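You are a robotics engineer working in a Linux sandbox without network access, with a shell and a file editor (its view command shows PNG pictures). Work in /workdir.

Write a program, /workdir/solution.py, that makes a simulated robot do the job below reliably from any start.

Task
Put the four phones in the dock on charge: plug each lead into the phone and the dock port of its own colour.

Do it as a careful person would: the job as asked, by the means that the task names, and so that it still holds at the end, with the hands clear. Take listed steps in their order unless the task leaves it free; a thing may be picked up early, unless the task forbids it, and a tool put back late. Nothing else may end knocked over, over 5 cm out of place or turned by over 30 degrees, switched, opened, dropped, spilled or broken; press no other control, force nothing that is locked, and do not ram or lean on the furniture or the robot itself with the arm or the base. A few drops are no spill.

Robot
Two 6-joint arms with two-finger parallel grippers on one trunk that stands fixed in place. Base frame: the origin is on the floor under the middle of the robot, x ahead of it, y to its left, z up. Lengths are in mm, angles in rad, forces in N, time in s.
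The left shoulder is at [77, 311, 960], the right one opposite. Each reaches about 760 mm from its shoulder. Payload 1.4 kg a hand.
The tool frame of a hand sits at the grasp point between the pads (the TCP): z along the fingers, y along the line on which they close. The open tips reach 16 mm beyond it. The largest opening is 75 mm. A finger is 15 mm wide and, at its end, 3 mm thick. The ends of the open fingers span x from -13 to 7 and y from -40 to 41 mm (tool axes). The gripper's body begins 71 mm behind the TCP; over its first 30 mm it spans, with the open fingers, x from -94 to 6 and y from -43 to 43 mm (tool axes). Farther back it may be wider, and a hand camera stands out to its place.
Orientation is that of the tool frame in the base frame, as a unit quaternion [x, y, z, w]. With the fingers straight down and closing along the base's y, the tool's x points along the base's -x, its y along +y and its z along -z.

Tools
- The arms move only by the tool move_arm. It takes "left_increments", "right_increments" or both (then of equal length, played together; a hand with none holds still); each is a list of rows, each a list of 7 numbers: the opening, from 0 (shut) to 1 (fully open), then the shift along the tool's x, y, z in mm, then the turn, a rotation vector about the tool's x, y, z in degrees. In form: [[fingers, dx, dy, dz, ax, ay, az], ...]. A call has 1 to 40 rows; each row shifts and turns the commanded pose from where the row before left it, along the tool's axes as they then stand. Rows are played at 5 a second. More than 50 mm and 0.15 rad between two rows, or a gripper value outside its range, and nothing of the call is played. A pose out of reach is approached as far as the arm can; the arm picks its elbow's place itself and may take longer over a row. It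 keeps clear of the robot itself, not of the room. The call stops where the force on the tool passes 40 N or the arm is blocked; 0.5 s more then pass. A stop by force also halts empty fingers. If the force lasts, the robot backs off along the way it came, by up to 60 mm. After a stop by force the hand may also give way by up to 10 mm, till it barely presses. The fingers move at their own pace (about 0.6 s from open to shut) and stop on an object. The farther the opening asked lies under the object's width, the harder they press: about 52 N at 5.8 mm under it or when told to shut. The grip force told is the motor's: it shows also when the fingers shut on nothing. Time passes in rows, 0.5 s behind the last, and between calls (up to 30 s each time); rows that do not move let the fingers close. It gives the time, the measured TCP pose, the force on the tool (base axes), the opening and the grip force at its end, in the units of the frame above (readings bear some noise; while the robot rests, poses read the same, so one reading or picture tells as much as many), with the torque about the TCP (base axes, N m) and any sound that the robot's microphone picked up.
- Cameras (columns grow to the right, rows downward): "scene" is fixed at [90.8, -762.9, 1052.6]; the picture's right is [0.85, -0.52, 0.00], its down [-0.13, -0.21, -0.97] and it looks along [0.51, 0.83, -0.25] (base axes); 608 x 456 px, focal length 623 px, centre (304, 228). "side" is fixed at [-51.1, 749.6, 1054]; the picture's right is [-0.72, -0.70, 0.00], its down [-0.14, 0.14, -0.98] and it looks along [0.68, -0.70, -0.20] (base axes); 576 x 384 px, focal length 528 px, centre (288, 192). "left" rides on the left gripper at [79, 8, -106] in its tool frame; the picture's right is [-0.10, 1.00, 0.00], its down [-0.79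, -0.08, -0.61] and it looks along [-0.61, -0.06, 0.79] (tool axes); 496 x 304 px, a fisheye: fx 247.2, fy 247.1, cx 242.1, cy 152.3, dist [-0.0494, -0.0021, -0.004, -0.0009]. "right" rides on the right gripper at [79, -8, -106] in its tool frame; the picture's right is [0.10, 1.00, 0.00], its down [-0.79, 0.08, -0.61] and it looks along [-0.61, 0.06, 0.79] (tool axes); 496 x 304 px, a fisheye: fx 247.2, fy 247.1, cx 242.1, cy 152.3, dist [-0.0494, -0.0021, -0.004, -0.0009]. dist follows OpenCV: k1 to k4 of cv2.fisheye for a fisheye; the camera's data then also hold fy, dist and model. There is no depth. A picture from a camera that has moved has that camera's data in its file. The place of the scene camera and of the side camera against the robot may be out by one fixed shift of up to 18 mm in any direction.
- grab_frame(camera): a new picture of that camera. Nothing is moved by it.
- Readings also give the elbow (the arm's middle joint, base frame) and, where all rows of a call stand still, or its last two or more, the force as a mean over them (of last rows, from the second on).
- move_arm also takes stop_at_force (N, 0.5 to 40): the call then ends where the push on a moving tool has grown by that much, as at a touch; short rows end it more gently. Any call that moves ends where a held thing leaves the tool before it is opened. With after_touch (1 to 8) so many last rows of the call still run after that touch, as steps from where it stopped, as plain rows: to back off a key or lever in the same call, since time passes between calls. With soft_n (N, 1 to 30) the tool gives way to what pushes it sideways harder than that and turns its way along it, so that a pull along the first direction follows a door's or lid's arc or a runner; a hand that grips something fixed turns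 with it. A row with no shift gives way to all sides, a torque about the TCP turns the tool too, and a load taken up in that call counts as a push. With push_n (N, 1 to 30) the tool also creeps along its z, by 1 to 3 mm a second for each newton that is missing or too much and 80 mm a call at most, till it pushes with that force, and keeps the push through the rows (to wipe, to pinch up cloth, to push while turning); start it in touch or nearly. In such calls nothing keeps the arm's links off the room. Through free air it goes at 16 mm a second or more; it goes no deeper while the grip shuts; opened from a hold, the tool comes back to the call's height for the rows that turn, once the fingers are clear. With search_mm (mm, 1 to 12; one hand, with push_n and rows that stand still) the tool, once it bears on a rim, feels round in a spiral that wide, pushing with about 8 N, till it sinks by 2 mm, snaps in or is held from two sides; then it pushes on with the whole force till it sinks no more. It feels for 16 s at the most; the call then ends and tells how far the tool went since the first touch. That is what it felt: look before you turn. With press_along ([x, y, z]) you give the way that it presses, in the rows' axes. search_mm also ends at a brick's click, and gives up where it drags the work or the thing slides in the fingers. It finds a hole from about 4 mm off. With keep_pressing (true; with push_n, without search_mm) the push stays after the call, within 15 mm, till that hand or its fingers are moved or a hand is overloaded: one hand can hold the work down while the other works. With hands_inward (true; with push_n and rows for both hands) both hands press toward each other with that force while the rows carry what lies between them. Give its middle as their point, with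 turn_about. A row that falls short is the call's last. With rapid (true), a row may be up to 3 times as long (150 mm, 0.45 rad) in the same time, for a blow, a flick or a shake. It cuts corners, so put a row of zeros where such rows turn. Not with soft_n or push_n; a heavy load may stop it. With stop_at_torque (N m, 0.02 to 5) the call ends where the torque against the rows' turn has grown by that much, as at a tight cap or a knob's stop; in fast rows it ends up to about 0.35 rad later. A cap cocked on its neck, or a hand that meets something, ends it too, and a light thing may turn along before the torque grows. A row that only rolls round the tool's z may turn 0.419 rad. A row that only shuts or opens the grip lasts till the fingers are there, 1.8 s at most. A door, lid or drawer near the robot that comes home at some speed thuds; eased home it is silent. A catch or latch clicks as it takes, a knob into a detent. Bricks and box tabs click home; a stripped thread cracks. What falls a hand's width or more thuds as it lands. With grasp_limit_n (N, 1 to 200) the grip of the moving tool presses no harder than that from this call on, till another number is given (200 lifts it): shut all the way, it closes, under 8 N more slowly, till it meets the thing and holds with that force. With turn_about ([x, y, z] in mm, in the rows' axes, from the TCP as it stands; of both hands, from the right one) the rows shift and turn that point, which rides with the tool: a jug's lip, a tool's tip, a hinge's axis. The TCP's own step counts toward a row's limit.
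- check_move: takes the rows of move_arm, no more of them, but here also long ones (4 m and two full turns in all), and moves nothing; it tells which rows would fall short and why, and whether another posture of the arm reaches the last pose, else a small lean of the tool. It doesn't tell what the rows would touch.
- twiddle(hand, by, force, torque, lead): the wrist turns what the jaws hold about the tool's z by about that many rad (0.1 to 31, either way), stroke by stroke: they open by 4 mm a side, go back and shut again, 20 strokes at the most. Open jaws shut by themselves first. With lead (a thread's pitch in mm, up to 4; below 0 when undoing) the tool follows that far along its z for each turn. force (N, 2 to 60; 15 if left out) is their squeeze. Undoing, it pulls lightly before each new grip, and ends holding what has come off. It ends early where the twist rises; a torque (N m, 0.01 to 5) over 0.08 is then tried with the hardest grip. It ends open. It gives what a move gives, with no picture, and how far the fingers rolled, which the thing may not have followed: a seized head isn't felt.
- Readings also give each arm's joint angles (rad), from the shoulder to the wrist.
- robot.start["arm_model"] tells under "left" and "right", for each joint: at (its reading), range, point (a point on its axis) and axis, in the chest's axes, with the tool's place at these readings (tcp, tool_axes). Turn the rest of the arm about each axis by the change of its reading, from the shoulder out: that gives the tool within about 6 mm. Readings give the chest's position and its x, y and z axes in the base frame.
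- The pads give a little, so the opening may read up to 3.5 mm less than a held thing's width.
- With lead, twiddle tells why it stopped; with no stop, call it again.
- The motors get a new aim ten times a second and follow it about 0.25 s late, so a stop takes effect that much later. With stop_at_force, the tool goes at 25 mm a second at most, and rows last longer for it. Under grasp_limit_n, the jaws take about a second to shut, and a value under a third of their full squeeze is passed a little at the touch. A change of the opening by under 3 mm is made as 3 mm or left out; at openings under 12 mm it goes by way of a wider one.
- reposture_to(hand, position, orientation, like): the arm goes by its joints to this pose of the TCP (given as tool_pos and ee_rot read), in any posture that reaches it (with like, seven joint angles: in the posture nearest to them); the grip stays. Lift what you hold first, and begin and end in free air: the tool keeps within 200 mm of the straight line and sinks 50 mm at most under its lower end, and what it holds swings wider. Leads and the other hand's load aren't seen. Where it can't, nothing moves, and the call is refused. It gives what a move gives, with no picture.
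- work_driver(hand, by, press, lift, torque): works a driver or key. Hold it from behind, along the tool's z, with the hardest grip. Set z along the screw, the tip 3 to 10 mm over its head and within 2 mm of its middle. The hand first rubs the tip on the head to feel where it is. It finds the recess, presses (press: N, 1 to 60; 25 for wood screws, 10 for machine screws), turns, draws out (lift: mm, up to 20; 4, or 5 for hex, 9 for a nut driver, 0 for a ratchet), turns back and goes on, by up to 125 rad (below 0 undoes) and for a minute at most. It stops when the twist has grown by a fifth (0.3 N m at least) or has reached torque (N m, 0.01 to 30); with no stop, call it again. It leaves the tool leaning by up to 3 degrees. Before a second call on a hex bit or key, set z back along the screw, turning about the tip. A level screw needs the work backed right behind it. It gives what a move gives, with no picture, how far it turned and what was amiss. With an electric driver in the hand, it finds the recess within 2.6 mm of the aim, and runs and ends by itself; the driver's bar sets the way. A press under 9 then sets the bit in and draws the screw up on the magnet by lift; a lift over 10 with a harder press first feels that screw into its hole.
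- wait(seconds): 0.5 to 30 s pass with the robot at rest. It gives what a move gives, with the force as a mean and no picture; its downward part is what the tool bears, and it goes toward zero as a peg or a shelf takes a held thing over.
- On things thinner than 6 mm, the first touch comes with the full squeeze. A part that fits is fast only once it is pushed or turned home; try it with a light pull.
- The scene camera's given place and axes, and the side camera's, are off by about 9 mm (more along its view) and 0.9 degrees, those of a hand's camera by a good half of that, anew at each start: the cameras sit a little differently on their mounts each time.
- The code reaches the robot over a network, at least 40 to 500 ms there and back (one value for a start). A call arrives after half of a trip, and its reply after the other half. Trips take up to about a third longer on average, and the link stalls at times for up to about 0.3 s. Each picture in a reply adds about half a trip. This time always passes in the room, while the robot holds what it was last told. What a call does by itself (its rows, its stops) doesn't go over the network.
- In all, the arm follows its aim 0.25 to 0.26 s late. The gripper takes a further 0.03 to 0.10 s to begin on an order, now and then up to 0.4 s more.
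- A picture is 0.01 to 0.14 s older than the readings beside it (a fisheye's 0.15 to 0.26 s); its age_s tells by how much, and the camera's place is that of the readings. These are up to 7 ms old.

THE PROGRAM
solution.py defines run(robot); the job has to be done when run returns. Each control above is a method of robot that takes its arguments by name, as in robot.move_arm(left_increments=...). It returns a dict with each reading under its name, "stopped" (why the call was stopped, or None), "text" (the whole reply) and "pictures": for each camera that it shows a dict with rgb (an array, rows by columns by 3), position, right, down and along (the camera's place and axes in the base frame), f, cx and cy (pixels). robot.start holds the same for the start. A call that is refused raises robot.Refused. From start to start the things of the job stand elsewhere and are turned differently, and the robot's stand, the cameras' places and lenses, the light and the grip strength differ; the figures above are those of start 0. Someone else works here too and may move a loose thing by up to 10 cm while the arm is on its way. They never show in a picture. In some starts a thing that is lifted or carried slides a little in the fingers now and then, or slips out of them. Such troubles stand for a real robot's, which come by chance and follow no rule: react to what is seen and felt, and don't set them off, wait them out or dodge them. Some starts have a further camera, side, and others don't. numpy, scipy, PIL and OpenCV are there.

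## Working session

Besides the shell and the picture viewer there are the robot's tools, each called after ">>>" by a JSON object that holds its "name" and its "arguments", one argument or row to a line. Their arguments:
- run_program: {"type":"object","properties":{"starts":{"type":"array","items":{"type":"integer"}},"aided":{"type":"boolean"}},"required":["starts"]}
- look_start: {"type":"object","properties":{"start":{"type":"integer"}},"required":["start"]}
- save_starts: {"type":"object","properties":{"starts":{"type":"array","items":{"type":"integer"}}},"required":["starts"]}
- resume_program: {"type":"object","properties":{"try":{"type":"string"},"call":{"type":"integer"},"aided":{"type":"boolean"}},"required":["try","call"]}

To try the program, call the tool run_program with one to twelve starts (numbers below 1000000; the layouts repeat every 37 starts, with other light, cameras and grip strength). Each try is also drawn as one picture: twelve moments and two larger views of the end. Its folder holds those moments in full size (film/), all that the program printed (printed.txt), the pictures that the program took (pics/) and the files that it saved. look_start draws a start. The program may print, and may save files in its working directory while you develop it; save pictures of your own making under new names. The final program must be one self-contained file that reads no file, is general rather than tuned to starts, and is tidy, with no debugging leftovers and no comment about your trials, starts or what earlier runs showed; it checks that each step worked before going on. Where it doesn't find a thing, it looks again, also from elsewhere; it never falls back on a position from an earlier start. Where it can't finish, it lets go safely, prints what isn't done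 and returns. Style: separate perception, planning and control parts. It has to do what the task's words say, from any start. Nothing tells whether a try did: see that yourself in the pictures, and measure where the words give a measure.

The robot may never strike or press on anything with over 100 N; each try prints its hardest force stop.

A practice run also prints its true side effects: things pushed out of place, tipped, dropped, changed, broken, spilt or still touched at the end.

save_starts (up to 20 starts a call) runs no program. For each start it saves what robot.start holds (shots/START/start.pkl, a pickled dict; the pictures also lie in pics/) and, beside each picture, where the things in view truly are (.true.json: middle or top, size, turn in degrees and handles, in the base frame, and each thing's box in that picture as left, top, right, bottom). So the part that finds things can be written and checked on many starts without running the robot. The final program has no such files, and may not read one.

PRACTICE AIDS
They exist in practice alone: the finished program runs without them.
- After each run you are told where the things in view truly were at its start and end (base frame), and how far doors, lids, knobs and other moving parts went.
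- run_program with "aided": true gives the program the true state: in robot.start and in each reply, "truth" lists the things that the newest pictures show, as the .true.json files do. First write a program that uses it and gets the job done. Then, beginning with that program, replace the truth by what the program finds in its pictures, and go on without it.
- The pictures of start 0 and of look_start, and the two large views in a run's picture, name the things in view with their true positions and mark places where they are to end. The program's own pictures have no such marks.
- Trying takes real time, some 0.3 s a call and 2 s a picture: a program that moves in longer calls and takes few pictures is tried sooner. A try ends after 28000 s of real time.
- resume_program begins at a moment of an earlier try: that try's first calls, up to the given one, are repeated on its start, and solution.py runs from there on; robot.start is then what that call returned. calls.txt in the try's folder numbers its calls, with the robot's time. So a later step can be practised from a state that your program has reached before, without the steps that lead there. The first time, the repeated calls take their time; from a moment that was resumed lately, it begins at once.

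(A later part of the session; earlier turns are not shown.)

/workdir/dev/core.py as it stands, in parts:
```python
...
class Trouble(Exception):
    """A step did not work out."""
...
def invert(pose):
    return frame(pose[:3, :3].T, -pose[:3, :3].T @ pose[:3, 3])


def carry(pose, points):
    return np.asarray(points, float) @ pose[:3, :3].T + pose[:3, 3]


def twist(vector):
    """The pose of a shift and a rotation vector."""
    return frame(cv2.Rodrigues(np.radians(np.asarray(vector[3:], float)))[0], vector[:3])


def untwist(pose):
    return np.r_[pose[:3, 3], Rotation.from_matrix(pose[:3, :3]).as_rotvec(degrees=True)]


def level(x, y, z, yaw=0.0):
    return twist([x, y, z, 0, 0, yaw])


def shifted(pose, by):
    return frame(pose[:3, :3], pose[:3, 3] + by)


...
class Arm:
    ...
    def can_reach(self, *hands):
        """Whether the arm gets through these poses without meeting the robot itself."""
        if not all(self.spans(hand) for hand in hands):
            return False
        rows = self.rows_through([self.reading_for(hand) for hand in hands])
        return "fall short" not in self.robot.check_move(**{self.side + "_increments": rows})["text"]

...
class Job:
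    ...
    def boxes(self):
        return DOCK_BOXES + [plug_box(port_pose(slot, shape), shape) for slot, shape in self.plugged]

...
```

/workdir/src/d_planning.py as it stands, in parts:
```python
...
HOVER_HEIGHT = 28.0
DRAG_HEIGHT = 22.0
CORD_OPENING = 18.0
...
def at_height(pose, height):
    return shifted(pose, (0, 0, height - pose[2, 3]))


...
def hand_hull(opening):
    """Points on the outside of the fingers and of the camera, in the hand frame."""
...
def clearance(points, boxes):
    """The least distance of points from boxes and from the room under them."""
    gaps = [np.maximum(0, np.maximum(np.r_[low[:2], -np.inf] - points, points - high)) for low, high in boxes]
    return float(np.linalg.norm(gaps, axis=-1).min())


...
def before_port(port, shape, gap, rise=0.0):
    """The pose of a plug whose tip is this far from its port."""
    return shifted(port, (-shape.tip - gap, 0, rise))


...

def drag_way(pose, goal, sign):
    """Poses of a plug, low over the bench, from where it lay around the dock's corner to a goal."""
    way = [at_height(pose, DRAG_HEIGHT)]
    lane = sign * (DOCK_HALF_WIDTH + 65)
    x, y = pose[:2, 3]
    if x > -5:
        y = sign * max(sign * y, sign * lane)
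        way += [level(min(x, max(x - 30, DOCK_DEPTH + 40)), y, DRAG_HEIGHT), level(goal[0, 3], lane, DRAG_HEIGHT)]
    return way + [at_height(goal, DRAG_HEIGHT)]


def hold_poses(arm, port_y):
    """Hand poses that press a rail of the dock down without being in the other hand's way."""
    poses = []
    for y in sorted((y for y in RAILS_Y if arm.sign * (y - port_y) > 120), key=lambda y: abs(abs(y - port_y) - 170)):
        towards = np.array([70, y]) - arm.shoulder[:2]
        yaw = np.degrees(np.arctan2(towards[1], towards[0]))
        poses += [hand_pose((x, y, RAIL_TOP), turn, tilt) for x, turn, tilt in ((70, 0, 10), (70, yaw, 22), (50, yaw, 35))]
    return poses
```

```bash
cd /workdir; cat dev/harness.py dev/dbg.py dev/sheet.py; ls runs/017_start10 | head -30
```

```text
"""dev only: wraps the robot and the program's steps to log them"""
import sys,pickle,time,traceback,functools
sys.path.insert(0,'/workdir/dev')
import core
from core import *
np.set_printoptions(precision=1,suppress=True,linewidth=220)
OUT=[None]; SPY=[None]; KEEP=[True]
def P(*a):
    if OUT[0] is None: OUT[0]=open('out.txt','w')
    print(*a,file=OUT[0],flush=True)
class Spy:
    def __init__(s,robot):
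        s.robot=robot; s.start=robot.start; s.Refused=robot.Refused; s.n=0; s.T={}; s.last=robot.start; s.upd(robot.start); s.t0=time.time(); s.pics=0; SPY[0]=s
    def upd(s,r):
        for t in r.get('truth',[]): s.T[t['name']]=t
    def __getattr__(s,name):
        f=getattr(s.robot,name)
        def g(**k):
            r=f(**k); s.n+=1; s.upd(r)
            if 'left_tool_pos' in r: s.last=r
            if r.get('stopped') or 'out of reach' in r['text'] and name=='move_arm': P('   !!',s.n,r.get('stopped'),[l for l in r['text'].split('\n') if 'reach' in l])
            if name=='check_move' and 'fall short' in r['text']: P('      check',s.n,r['text'][:160].replace('\n',' '))
            if name=='move_arm':
                for l in r['text'].split('\n'):
                    if 'sound' in l or 'heard' in l: P('      ',s.n,l[:120])
            return r
        return g
    def show(s,name):
        t=s.T.get(name); d=s.T.get('charging dock')
        if not t or not d: return None
        D=level(*d['centre'][:2],720,d['yaw']+90)@level(-72,0,0)
        return carry(invert(D),t['centre']).round(0),round((t.get('yaw',0)-d['yaw']+180)%360-180),t.get('tilt')
def dump(name,obj):
    pickle.dump(obj,open(name+'.pkl','wb'))
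def keep(arm,picture,tag,**more):
    dump('%03d_%s'%(arm.robot.n,tag),dict(data=picture.data,hand=arm.hand,mount=arm.mount,width=arm.width,read=arm.read,angles=arm.angles,truth=dict(arm.robot.T),dock=arm.calibration.dock,**more))
_init=Picture.__init__
def init(self,data): _init(self,data); self.data=data
Picture.__init__=init
def pose6(T): return np.r_[T[:3,3],Rotation.from_matrix(T[:3,:3]).as_euler('ZYX',degrees=True)]
def hand6(H): return np.r_[H[:3,3],Rotation.from_matrix(H[:3,:3]@np.diag([-1,1,-1])).as_euler('ZYX',degrees=True)]
def freeze(name,job,**more):
    arms=[job.left,job.right]; r=arms[0].robot
    for a in arms: a.robot=None
    pl=job.plugged
    dump(name,dict(job=job,n=r.n,**more))
    for a in arms: a.robot=r
    P('frozen',name,'at call',r.n)
def thaw(path,spy):
    d=pickle.load(open(path,'rb')); j=d['job']
    for a in (j.left,j.right): a.robot=spy
    j.plugged={(s,WIDE if sh==WIDE else SLIM) for s,sh in j.plugged}
    spy.n=d['n']; return d
def wrap(owner,name,after=None,before=None):
    if not hasattr(owner,name): return
    f=getattr(owner,name)
    @functools.wraps(f)
    def g(*a,**k):
        if before: before(*a,**k)
        try: r=f(*a,**k)
        except Trouble as e:
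            if not getattr(e,'told',0): P(SPY[0].n,'TROUBLE in',name,e); e.told=1
            raise
        if after: after(r,*a,**k)
        return r
    setattr(owner,name,g)
N=lambda:SPY[0].n
def lead_truth(paint): return {sh.name:SPY[0].show(f'{sh.name} {COLOURS[paint]} plug') for sh in (WIDE,SLIM)}
CTX={}
def instrument():
    look=Arm.look
    def look2(a,*x,**k):
        H=a.hand; p=look(a,*x,**k); CTX['jump']=untwist(invert(H)@a.hand)
        if KEEP[0]: keep(a,p,a.side,sighted=a.sighting is not None)
        CTX['sight']=a.sighting and (a.sighting.inliers,round(float(a.sighting.share),2))
        if np.abs(CTX['jump']).max()>4 or a.sighting is None: P('     look',N(),a.side,hand6(a.hand).round(0),CTX['jump'],CTX['sight'])
        return p
    Arm.look=look2
    fp=core.fit_plug
    def fp2(*a,**k):
        r=fp(*a,**k); CTX.setdefault('fits',[]).append(r); return r
    core.fit_plug=fp2
    def clear(*a,**k): CTX['fits']=[]
    def shares(): s=[round(float(f.share),2) for f,_ in CTX['fits']]; return s if len(s)<5 else (s[0],max(s))
    wrap(core,'locate_dock',lambda r,a:P(N(),'located',a.side,a.calibration.state[:10],untwist(invert(a.given_mount)@a.mount)[:3]))
    wrap(core,'find_plugs',lambda r,p,c,b,paint:P('  ',N(),'plugs',COLOURS[paint],[(s.name,pose6(l.pose)[:4].round(0),round(float(l.quality),2)) for s,l in r.items()]))
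    wrap(core,'plan_grip',lambda r,a,pl,*x:P('  ',N(),'grip',pl.shape.name,r and (r.tilt,r.opening)))
    wrap(core,'touch_bench',lambda r,a,h:P('  ',N(),'touch',hand6(a.hand),'aim',hand6(h)[:2],a.force))
    wrap(core,'pick_up',lambda r,a,g,paint:P(N(),'picked',g.plug.shape.name,'w',a.width,untwist(invert(holding(g.plug.shape,g.tilt))@r),shares()),clear)
    def watched(r,a,shape,paint,held,*x,**k):
        tip=pose6(invert(port_pose(a.paints.index(paint),shape))@a.hand@r[1]@level(shape.tip,0,0))
        P('    ',N(),'tip',tip,'moved',untwist(invert(held)@r[1])[[0,2,4]],shares(),CTX['sight'],'F',a.force,*([SPY[0].show(f'{shape.name} {COLOURS[paint]} plug')] if SPY[0].T else []))
    wrap(core,'watch_held_plug',watched,clear)
    wrap(core,'hold_dock',lambda r,a,y:P(N(),'hold',hand6(r).round(0),hand6(a.hand),a.force))
    wrap(core,'line_up',lambda r,*a:P('  ',N(),'lined up'))
    wrap(core,'push_in',lambda r,*a:P('  ',N(),'pushed',r))
    wrap(core,'insert')
    wrap(core,'find_phone',lambda r,*a:P('  ',N(),'phone',r))
    wrap(core,'find_seated_plug',lambda r,p,c,shape,paint,port:P(N(),'seated',shape.name,COLOURS[paint],r,shares(),*([lead_truth(paint)] if SPY[0].T else [])),clear)
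    wrap(Job,'bring_to_port'); wrap(Job,'approach_plug'); wrap(Job,'get_ready')
    wrap(Job,'connect',None,lambda j,slot,*a:(P('== connect',slot,'t',round(time.time()-SPY[0].t0)),freeze('job%03d'%N(),j)))
import sys,pickle,json,glob,time
sys.path.insert(0,'/workdir/dev')
from core import *
np.set_printoptions(precision=2,suppress=True,linewidth=220)
def read_hand(r,h): return frame(Rotation.from_quat(r[h+'_ee_rot']).as_matrix(),r[h+'_tool_pos'])@frame(origin=TIP_CORNER)
def views(run):
    L=pickle.load(open(run+'/log.pkl','rb')); out=[]; TT={}
    for k,r in L:
        for t in r.get('truth',[]): TT.setdefault(t['name'],t)
        if k!='pic': last=r; continue
        for c,p in r['pictures'].items():
            if c in('left','right'): out.append((c,p,last))
    return L[0][1],TT,out
def true_dock(TT):
    t=TT['charging dock']; return level(*t['centre'][:2],720,t['yaw']+90)@level(-72,0,0)
def true_plug(t,shape): return level(*t['centre'][:2],720+shape.height/2,t['yaw']+90)@level((45 if shape is WIDE else 40)/2-shape.tip,0,0)
def canvas(pic,k,gamma=.7): return cv2.resize((255*(pic.rgb/255)**gamma).astype(np.uint8),None,fx=k,fy=k,interpolation=cv2.INTER_CUBIC)[...,::-1].copy()
def dots(im,uv,k,col=(255,255,255),r=12):
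    for u in uv:
        if np.abs(u).max()<2000: cv2.circle(im,tuple(np.int32(((u+.5)*k-.5)*16)),r,col,-1,cv2.LINE_AA,4)
def grid(ims,cols):
    H=max(i.shape[0] for i in ims);W=max(i.shape[1] for i in ims)
    ims=[cv2.copyMakeBorder(i,0,H-i.shape[0],0,W-i.shape[1],0) for i in ims]
    while len(ims)%cols: ims.append(ims[0]*0)
    return np.vstack([np.hstack(ims[i:i+cols]) for i in range(0,len(ims),cols)])
def load_pic(path):
    d=json.load(open(path[:-4]+'.json')); d['rgb']=cv2.imread(path)[...,::-1].copy(); return Picture(d)
def kept(path):
    d=pickle.load(open(path,'rb')); p=Picture(d['data']); p.hide_fingers(invert(d['mount']),d['width']); return p,d
def zoom(pic,centre,half,k,marks=(),gamma=.5):
    x0,y0=int(centre[0]-half[0]),int(centre[1]-half[1])
    im=cv2.warpAffine((255*(pic.rgb/255)**gamma).astype(np.uint8),np.array([[k,0,-k*x0+(k-1)/2],[0,k,-k*y0+(k-1)/2]],float),(2*half[0]*k,2*half[1]*k),flags=cv2.INTER_CUBIC)[...,::-1].copy()
    for uv,col in marks: dots(im,np.asarray(uv)-(x0,y0),k,col,20)
    return im
def plug_marks(pic,pose,shape,paint,masked=False):
    o=plug_outline(shape,paint,invert(pose)[:3,3]); f,a,g,s=find_edges(pic,pose,o,3,masked)
    return [(pic.project(carry(pose,o.points)),(255,255,255)),(f[g],(0,255,0))]
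import sys,cv2,glob,numpy as np,os
# sheet.py out cols scale files...
out,cols,k=sys.argv[1],int(sys.argv[2]),float(sys.argv[3])
ims=[]
for f in sys.argv[4:]:
    im=cv2.imread(f)
    if os.environ.get('CROP'):
        x0,y0,x1,y1=map(int,os.environ['CROP'].split(',')); im=im[y0:y1,x0:x1]
    im=cv2.resize(im,None,fx=k,fy=k,interpolation=cv2.INTER_CUBIC if k>1 else cv2.INTER_AREA)
    cv2.putText(im,os.path.basename(f)[:-4],(3,14),0,0.5,(0,0,255),1)
    ims.append(im)
H=max(i.shape[0] for i in ims);W=max(i.shape[1] for i in ims)
ims=[cv2.copyMakeBorder(i,0,H-i.shape[0],0,W-i.shape[1],0) for i in ims]
while len(ims)%cols: ims.append(ims[0]*0)
cv2.imwrite(out,np.vstack([np.hstack(ims[i:i+cols]) for i in range(0,len(ims),cols)]))
005_left.pkl
011_left.pkl
014_left.pkl
017_left.pkl
020_left.pkl
025_right.pkl
031_right.pkl
034_right.pkl
037_right.pkl
040_right.pkl
045_left.pkl
048_left.pkl
054_left.pkl
062_left.pkl
067_left.pkl
071_right.pkl
078_left.pkl
082_left.pkl
086_left.pkl
088_left.pkl
090_left.pkl
092_left.pkl
094_left.pkl
096_left.pkl
098_left.pkl
105_left.pkl
108_left.pkl
111_left.pkl
118_left.pkl
125_left.pkl
```

```bash
cd /workdir; cat runs/017_start10/out.txt | cut -c1-230 | head -120
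```

```text
     look 5 left [328.  90. 200.  -0. -15.  -0.] [0. 0. 0. 0. 0. 0.] None
     look 11 left [-44.  97. 164.   1.  -3.   1.] [ 10.8  -1.7 -14.6  -1.3   1.4  -1.2] (296, 0.9)
20 located left [419.8  -2.  720.4   2.5  -0.1   0.1   0.2   1.7   0.   -2.2] [-1.7  1.6 17.7]
     look 25 right [328. -90. 201.   0. -15.  -0.] [0. 0. 0. 0. 0. 0.] None
     look 31 right [-15. -99. 150.   1.  -2.   1.] [-15.6   0.9   1.6  -1.3   3.1  -1. ] (263, 0.89)
     look 34 right [-27. -31. 128.   0. -15.   1.] [ 6.  -1.7 -1.  -0.9  0.1 -0.2] (324, 0.94)
40 located right [413.7   2.7 716.8   2.2  -0.    0.6   0.7   1.5  -2.2   3.8] [ 1.8 -0.1  2.6]
== connect 1 t 21
frozen job042 at call 42
   45 plugs purple [('wide', array([128., 295.,   5.,  -6.]), 1.0), ('slim', array([124., 252.,   4.,  -8.]), 0.99)]
   46 grip wide (30, np.float64(30.0))
     look 48 left [108. 295.  27.  -6. -30.   0.] [0. 0. 0. 0. 0. 0.] None
   48 plugs purple [('wide', array([129., 294.,   3.,  -6.]), 0.94), ('slim', array([124., 251.,   3.,  -7.]), 0.66)]
   49 grip wide (30, np.float64(30.0))
   53 touch [107.2 295.5   0.6  -5.4 -30.4   0. ] aim [106.8 295.8] [-4.5 -0.4  7.6]
     look 54 left [107. 296.   1.  -5. -30.   0.] [0. 0. 0. 0. 0. 0.] None
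   61 touch [103.3 295.8   0.1  -5.9 -30.1   0.1] aim [103.7 295.4] [-4.1  0.   7.3]
     look 62 left [103. 296.   0.  -6. -30.   0.] [0. 0. 0. 0. 0. 0.] None
63 picked wide w 14.8 [-0.8  0.  -0.  -0.1  0.1  0. ] [0.71, 0.6]
     67 tip [-13.4   1.5  24.2  -0.3   1.3   0.1] moved [ 0.1 -0.7  1.4] (0.66, 0.71) (199, 0.86) F [ 0.3  0.5 -1.4] (array([-33.,  84.,  46.]), -1, 90)
75 hold [ 70. -82.  70.   0. -10.   0.] [ 63.  -83.5  47.6   0.1  -8.9  -0.5] [-1.4 -0.8 24.8]
     78 tip [-1.9 -1.   0.3 -0.5 -0.3  0. ] moved [ 0.6 -0.4  0.3] [0.69] (168, 0.88) F [ 0.8 -1.3 -0.6] (array([-22.,  81.,  22.]), 0, 91)
     82 tip [-1.4 -0.7  0.3 -0.3 -0.  -0.2] moved [ 0.5 -0.3 -0. ] [0.69] (168, 0.89) F [0.1 0.8 0.8] (array([-22.,  82.,  22.]), 0, 91)
     86 tip [-0.8  0.   0.2  0.2  0.   0.2] moved [ 0.5 -0.2 -0. ] [0.77] (165, 0.89) F [-1.4  2.1  0.2] (array([-22.,  82.,  22.]), 1, 91)
   86 lined up
     88 tip [ 0.7  0.5 -0.3 -0.1 -0.7  0.2] moved [ 0.3 -0.3 -0.1] [0.77] (164, 0.89) F [-4.4  1.2 -2.1] (array([-21.,  83.,  22.]), 1, 91)
     90 tip [ 0.6  0.7 -0.1  0.1 -0.3  0.3] moved [ 0.2 -0.3  0. ] [0.8] (163, 0.89) F [-6.  -2.5 -6.4] (array([-21.,  83.,  22.]), 1, 90)
     92 tip [ 2.3 -0.3 -0.3 -0.2  0.4 -0.5] moved [ 0.2 -0.6  0.7] [0.83] (162, 0.87) F [-6.6 -4.2 -7.5] (array([-19.,  82.,  22.]), 1, 90)
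     94 tip [ 5.9 -0.5  0.1  0.2  1.7  0.1] moved [ 1.7 -2.2  2. ] (0.49, 0.63) (166, 0.88) F [-15.    0.6  -6.1] (array([-18.,  82.,  24.]), 1, 86)
     96 tip [ 6.6 -0.5 -0.6  0.2  3.9  0.2] moved [ 2.  -3.4  4.1] (0.49, 0.71) (166, 0.88) F [-17.9  -1.9  -7.4] (array([-17.,  82.,  24.]), 1, 84)
     98 tip [ 7.5 -0.5 -1.   0.2  5.   0.2] moved [ 2.5 -4.1  5.2] (0.49, 0.71) (167, 0.88) F [-20.2  -2.9  -5.9] (array([-17.,  82.,  24.]), 1, 83)
   99 pushed 7.512382233988792
     look 105 left [-23.  82.  54.   1. -31.   1.] [-6.7  1.5  0.6 -0.4 -0.3 -0.8] (264, 0.85)
105 seated wide purple 0.6945966451849017 [0.91, 0.86, 0.86] {'wide': (array([-18.,  82.,  20.]), 1, 95), 'slim': (array([-56., 157.,   4.]), 65, 90)}
   108 plugs purple [('slim', array([-52., 168.,   4.,  66.]), 1.0)]
   109 grip slim (30, np.float64(27.0))
   111 plugs purple [('slim', array([-51., 168.,   4.,  66.]), 0.97)]
   112 grip slim (30, np.float64(27.0))
   117 touch [-57.7 152.5   0.8  65.6 -29.8  -0.3] aim [-59.1 151.3] [-1.3 -0.9  7.5]
   124 touch [-60.  149.4   1.6  65.8 -30.3  -0.1] aim [-60.1 149.1] [-1.9  1.3 10. ]
126 picked slim w 11.9 [-1.5 -0.  -0.1  0.1  0.4 -0. ] [0.94, 0.97]
     130 tip [-14.    0.1  23.2  -0.5   2.1   0.7] moved [ 0.3 -0.5  1.8] (0.67, 0.7) (277, 0.9) F [ 0.3 -0.3 -1.8] (array([-33.,  42.,  74.]), 0, 90)
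   130 phone None
138 hold [  70. -164.   70.    0.  -10.    0.] [  65.5 -164.3   48.7   -0.    -8.7   -0.1] [-1.1 -0.8 24.9]
     142 tip [-3.2 -1.2  0.2 -0.5 -2.5  0.1] moved [ 0.7  0.6 -2.5] [0.67] (249, 0.89) F [ 1.2 -0.3 -0.3] (array([-23.,  40.,  50.]), 0, 92)
     146 tip [-1.5  0.1  0.4  0.2 -0.5  0.2] moved [ 0.2 -0.1 -0.6] [0.73] (248, 0.87) F [-0.8  1.6 -0.2] (array([-21.,  41.,  51.]), 1, 90)
   146 lined up
     148 tip [ 0.6  0.5 -0.  -0.3  1.1  0.2] moved [-0.  -0.6  1.6] [0.76] (250, 0.87) F [-4.5 -1.5  1.9] (array([-19.,  42.,  51.]), 0, 90)
     150 tip [ 1.1  0.3  0.1 -0.   1.3  0.1] moved [ 0.1 -0.6  1.4] [0.76] (250, 0.87) F [-8.5 -0.5  2. ] (array([-19.,  42.,  51.]), 0, 89)
     152 tip [ 3.4 -0.1  0.8  0.3 -0.9  0.1] moved [ 0.4 -0.1 -0.4] [0.7] (254, 0.88) F [-10.4  -2.4   2.6] (array([-17.,  41.,  51.]), 1, 90)
       153 heard: snap
     154 tip [ 6.8 -0.1  1.7  0.1 -0.1  0.4] moved [ 0.3 -0.5  0.9] [0.67] (254, 0.88) F [-12.9  -3.7  -1. ] (array([-13.,  42.,  52.]), 0, 90)
     156 tip [6.8 0.  2.  0.2 0.6 0. ] moved [ 0.3 -0.4  0.7] [0.67] (251, 0.86) F [-16.7  -2.2  -1. ] (array([-13.,  42.,  53.]), 0, 89)
   157 pushed 6.798545017566301
     look 163 left [-18.  41.  79.   0. -29.   0.] [-5.3  2.2  1.4 -0.5 -0.8 -0.7] (282, 0.85)
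163 seated slim purple -0.261224421725899 [1.0, 1.0, 0.58] {'wide': (array([-18.,  39.,  10.]), 0, 85), 'slim': (array([-13.,  42.,  51.]), 0, 90)}
== connect 0 t 126
frozen job163 at call 163
   166 plugs yellow [('wide', array([128., 393.,   3., -15.]), 0.92)]
   167 grip wide (30, np.float64(30.0))
     look 169 left [109. 397.  28. -15. -30.  -0.] [0. 0. 0. 0. 0. 0.] None
   169 plugs yellow [('wide', array([128., 388.,   3., -17.]), 0.93), ('slim', array([116., 347.,   2., -16.]), 0.86)]
   170 grip wide (30, np.float64(30.0))
   175 touch [106.5 394.2   1.  -16.7 -30.1   0.1] aim [107.  393.9] [-2.1 -0.2  7.1]
     look 176 left [107. 394.   1. -17. -30.   0.] [0. 0. 0. 0. 0. 0.] None
   182 touch [103.5 398.2   1.  -15.2 -29.8   0.3] aim [103.2 396.5] [-1.7 -0.8  6.2]
     look 183 left [103. 398.   1. -15. -30.   0.] [0. 0. 0. 0. 0. 0.] None
184 picked wide w 14.8 [-0.9  0.   0.1 -0.3 -0.2 -0. ] [0.83, 0.83]
     188 tip [-12.9  -1.1  30.7  -0.4 -17.2   0. ] moved [  0.6   0.6 -17.9] (0.63, 0.77) (181, 0.81) F [ 0.7  0.  -2. ] (array([-32., 164.,  48.]), -1, 90)
196 hold [ 70.   0.  70.  33. -22.   0.] [ 62.5  -3.5  45.2  33.1 -20.5   0.2] [ 0.2 -0.6 26.4]
     199 tip [ 1.3 -1.  -8.2 -0.2 16.9 -0.3] moved [ 4.1 -4.9 17.1] (0.6, 0.83) (135, 0.75) F [-1.5  0.2  0.7] (array([-22., 164.,  23.]), 0, 73)
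     202 tip [-2.8 -1.   1.  -0.4 -0.5 -0.1] moved [ 0.   0.  -0.5] (0.57, 0.63) (121, 0.76) F [0.1 0.4 0.1] (array([-28., 165.,  25.]), 0, 90)
     206 tip [-1.6  0.3  1.   0.  -0.7  0.1] moved [ 0.   0.2 -0.8] [0.63] (112, 0.74) F [ 0.9  0.5 -2.4] (array([-27., 166.,  25.]), 0, 89)
   206 lined up
     208 tip [ 3.8 -1.6  4.7  0.1  0.3  0.1] moved [-0.  -0.4  1.5] [0.69] (110, 0.71) F [-4.3  1.4  0.7] (array([-21., 163.,  29.]), 1, 90)
     210 tip [ 3.9 -1.7  5.1  0.1  1.3 -0. ] moved [ 0.  -0.4  1.3] [0.74] (120, 0.75) F [-10.1   0.7   1.7] (array([-21., 163.,  30.]), 0, 89)
     212 tip [ 4.  -1.6  3.8 -0.3  1.2 -0. ] moved [ 0.  -0.3  0.9] [0.77] (117, 0.74) F [-9.8 -1.6  1.8] (array([-21., 163.,  29.]), 0, 88)
     214 tip [ 3.8 -1.4  4.  -0.   0.8  0.2] moved [-0.1 -0.2  0.9] [0.77] (111, 0.71) F [-16.8  -0.2   1.2] (array([-21., 163.,  29.]), 0, 89)
     216 tip [ 3.9 -1.3  4.  -0.2  0.6  0.4] moved [ 0.1 -0.3  0.8] [0.74] (114, 0.74) F [-17.7  -3.9  -0.6] (array([-21., 164.,  29.]), 0, 89)
     218 tip [ 4.1 -1.2  4.1  0.1  1.4 -0. ] moved [-0.  -0.3  1. ] [0.8] (118, 0.74) F [-20.3  -3.9  -2. ] (array([-22., 164.,  29.]), 0, 88)
   !! 219 stopped in row 12 (left hand): the arm was blocked; the commanded pose is now the measured one []
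219 TROUBLE in push_in the left arm was held up
Traceback (most recent call last):
  File "solution.py", line 5, in run
    try: core.run(robot)
         ~~~~~~~~^^^^^^^
  File "/workdir/dev/core.py", line 1158, in run
    job.connect(slot)
    ~~~~~~~~~~~^^^^^^
  File "/workdir/dev/harness.py", line 60, in g
    try: r=f(*a,**k)
           ~^^^^^^^^
  File "/workdir/dev/core.py", line 1151, in connect
    self.plug_in(slot, grip.plug.shape, pick_up(arm, grip, arm.paints[slot]))
    ~~~~~~~~~~~~^^^^^^^^^^^^^^^^^^^^^^^^^^^^^^^^^^^^^^^^^^^^^^^^^^^^^^^^^^^^^
  File "/workdir/dev/core.py", line 1137, in plug_in
    insert(arm, shape, arm.paints[slot], held, port)
    ~~~~~~^^^^^^^^^^^^^^^^^^^^^^^^^^^^^^^^^^^^^^^^^^
  File "/workdir/dev/harness.py", line 60, in g
    try: r=f(*a,**k)
           ~^^^^^^^^
  File "/workdir/dev/core.py", line 1044, in insert
    if push_in(arm, shape, paint, held, aim) > shape.tip - 2.0:
       ~~~~~~~^^^^^^^^^^^^^^^^^^^^^^^^^^^^^^
  File "/workdir/dev/harness.py", line 60, in g
    try: r=f(*a,**k)
           ~^^^^^^^^
  File "/workdir/dev/core.py", line 1028, in push_in
    arm.press(aim @ level(*place) @ level(-shape.tip, 0, 0) @ invert(held), (wanted - force) * X_AXIS,
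    ~~~~~~~~~^^^^^^^^^^^^^^^^^^^^^^^^^^^^^^^^^^^^^^^^^^^^^^^^^^^^^^^^^^^^^^^^^^^^^^^^^^^^^^^^^^^^^^^^^
  File "/workdir/dev/core.py", line 872, in press
    self.play([self.chain.forward(aim)[0]])
    ~~~~~~~~~^^^^^^^^^^^^^^^^^^^^^^^^^^^^^^
  File "/workdir/dev/core.py", line 832, in play
    raise Trouble(f"the {self.side} arm was held up")
core.Trouble: the left arm was held up

time 187.2112114429474
```

```bash
cd /workdir; cp -r src v/src_backup_017; python - <<'EOF'
import re
p='src/d_planning.py'; s=open(p).read()
a=s.index('def drag_way'); b=s.index('def hold_poses')
s=s[:a]+'''def drag_way(pose, goal, sign, height):
    """Poses of a plug, low over the bench, from where it lay around the dock's corner to a goal."""
    way = [at_height(pose, height)]
    lane = sign * (DOCK_HALF_WIDTH + 65)
    x, y = pose[:2, 3]
    if x > -5:
        y = sign * max(sign * y, sign * lane)
        way += [level(min(x, max(x - 30, DOCK_DEPTH + 40)), y, height), level(goal[0, 3], lane, height)]
    return way + [at_height(goal, height), goal]


def sweep(hands, points):
    """Where points of the hand get to on a way through these poses."""
    moves = [(start, untwist(invert(start) @ end)) for start, end in zip(hands, hands[1:])]
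    return np.vstack([carry(start @ twist(share * move), points) for start, move in moves for share in np.linspace(0, 1, 20)])


def plan_carry(arm, shape, held, port, boxes):
    """Hand poses that bring the held plug near its port, to where the plain front of the dock is
    behind it as the camera sees it."""
    corners = list(itertools.product((-shape.length, shape.tip), (-shape.width / 2, shape.width / 2), (-shape.height / 2,)))
    hull = np.vstack([hand_hull(shape.width), carry(held, corners)])
    asides = [(0, side * 41, 0) for side in (arm.sign, -arm.sign)] if shape is WIDE else [(0, 0, -16)]
    for height, aside, gap in itertools.product(DRAG_HEIGHTS, asides + [(0, 0, 55)], (14, 9, 5)):
        stop = shifted(before_port(port, shape, gap), aside)
        way = [pose @ invert(held) for pose in drag_way(arm.hand @ held, stop, arm.sign, height)]
        onward = way + [before_port(port, shape, 5) @ invert(held)]
        if clearance(sweep(onward, hull), boxes) > 2 and clearance(sweep(way, hull), boxes[len(DOCK_BOXES):] or boxes[:0]) > 7 \\
                and arm.can_reach(*onward):
            return way
    raise Trouble("there is no way to the port")


'''+s[b:]
s=s.replace('DRAG_HEIGHT = 22.0','DRAG_HEIGHTS = (22.0, 42.0, 72.0)')
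s=s.replace("boxes[len(DOCK_BOXES):] or boxes[:0]","boxes[len(DOCK_BOXES):]")
s=s.replace('''    return float(np.linalg.norm(gaps, axis=-1).min())''','''    return min((np.linalg.norm(gap, axis=-1).min() for gap in gaps), default=np.inf)''')
open(p,'w').write(s)
EOF
grep -n "heard" -r runs/017_start10/calls.txt | head; head -5 runs/017_start10/calls.txt | cut -c1-250; python - <<'EOF'
import pickle
d=pickle.load(open('/workdir/shots/0/start.pkl','rb')); print(d.keys())
EOF
```

```text
1 0.1 s check_move
2 3.7 s move_arm
3 3.7 s check_move
4 7.9 s move_arm
5 7.9 s grab_frame
dict_keys(['stopped', 'text', 'clock', 'left_tool_pos', 'left_ee_rot', 'left_force', 'left_ft_torque', 'left_gripper_width', 'left_grasp_force', 'left_joint angles', 'left_elbow', 'right_tool_pos', 'right_ee_rot', 'right_force', 'right_ft_torque', 'right_gripper_width', 'right_grasp_force', 'right_joint angles', 'right_elbow', 'chest position', 'chest axes', 'pictures', 'arm_model'])
```

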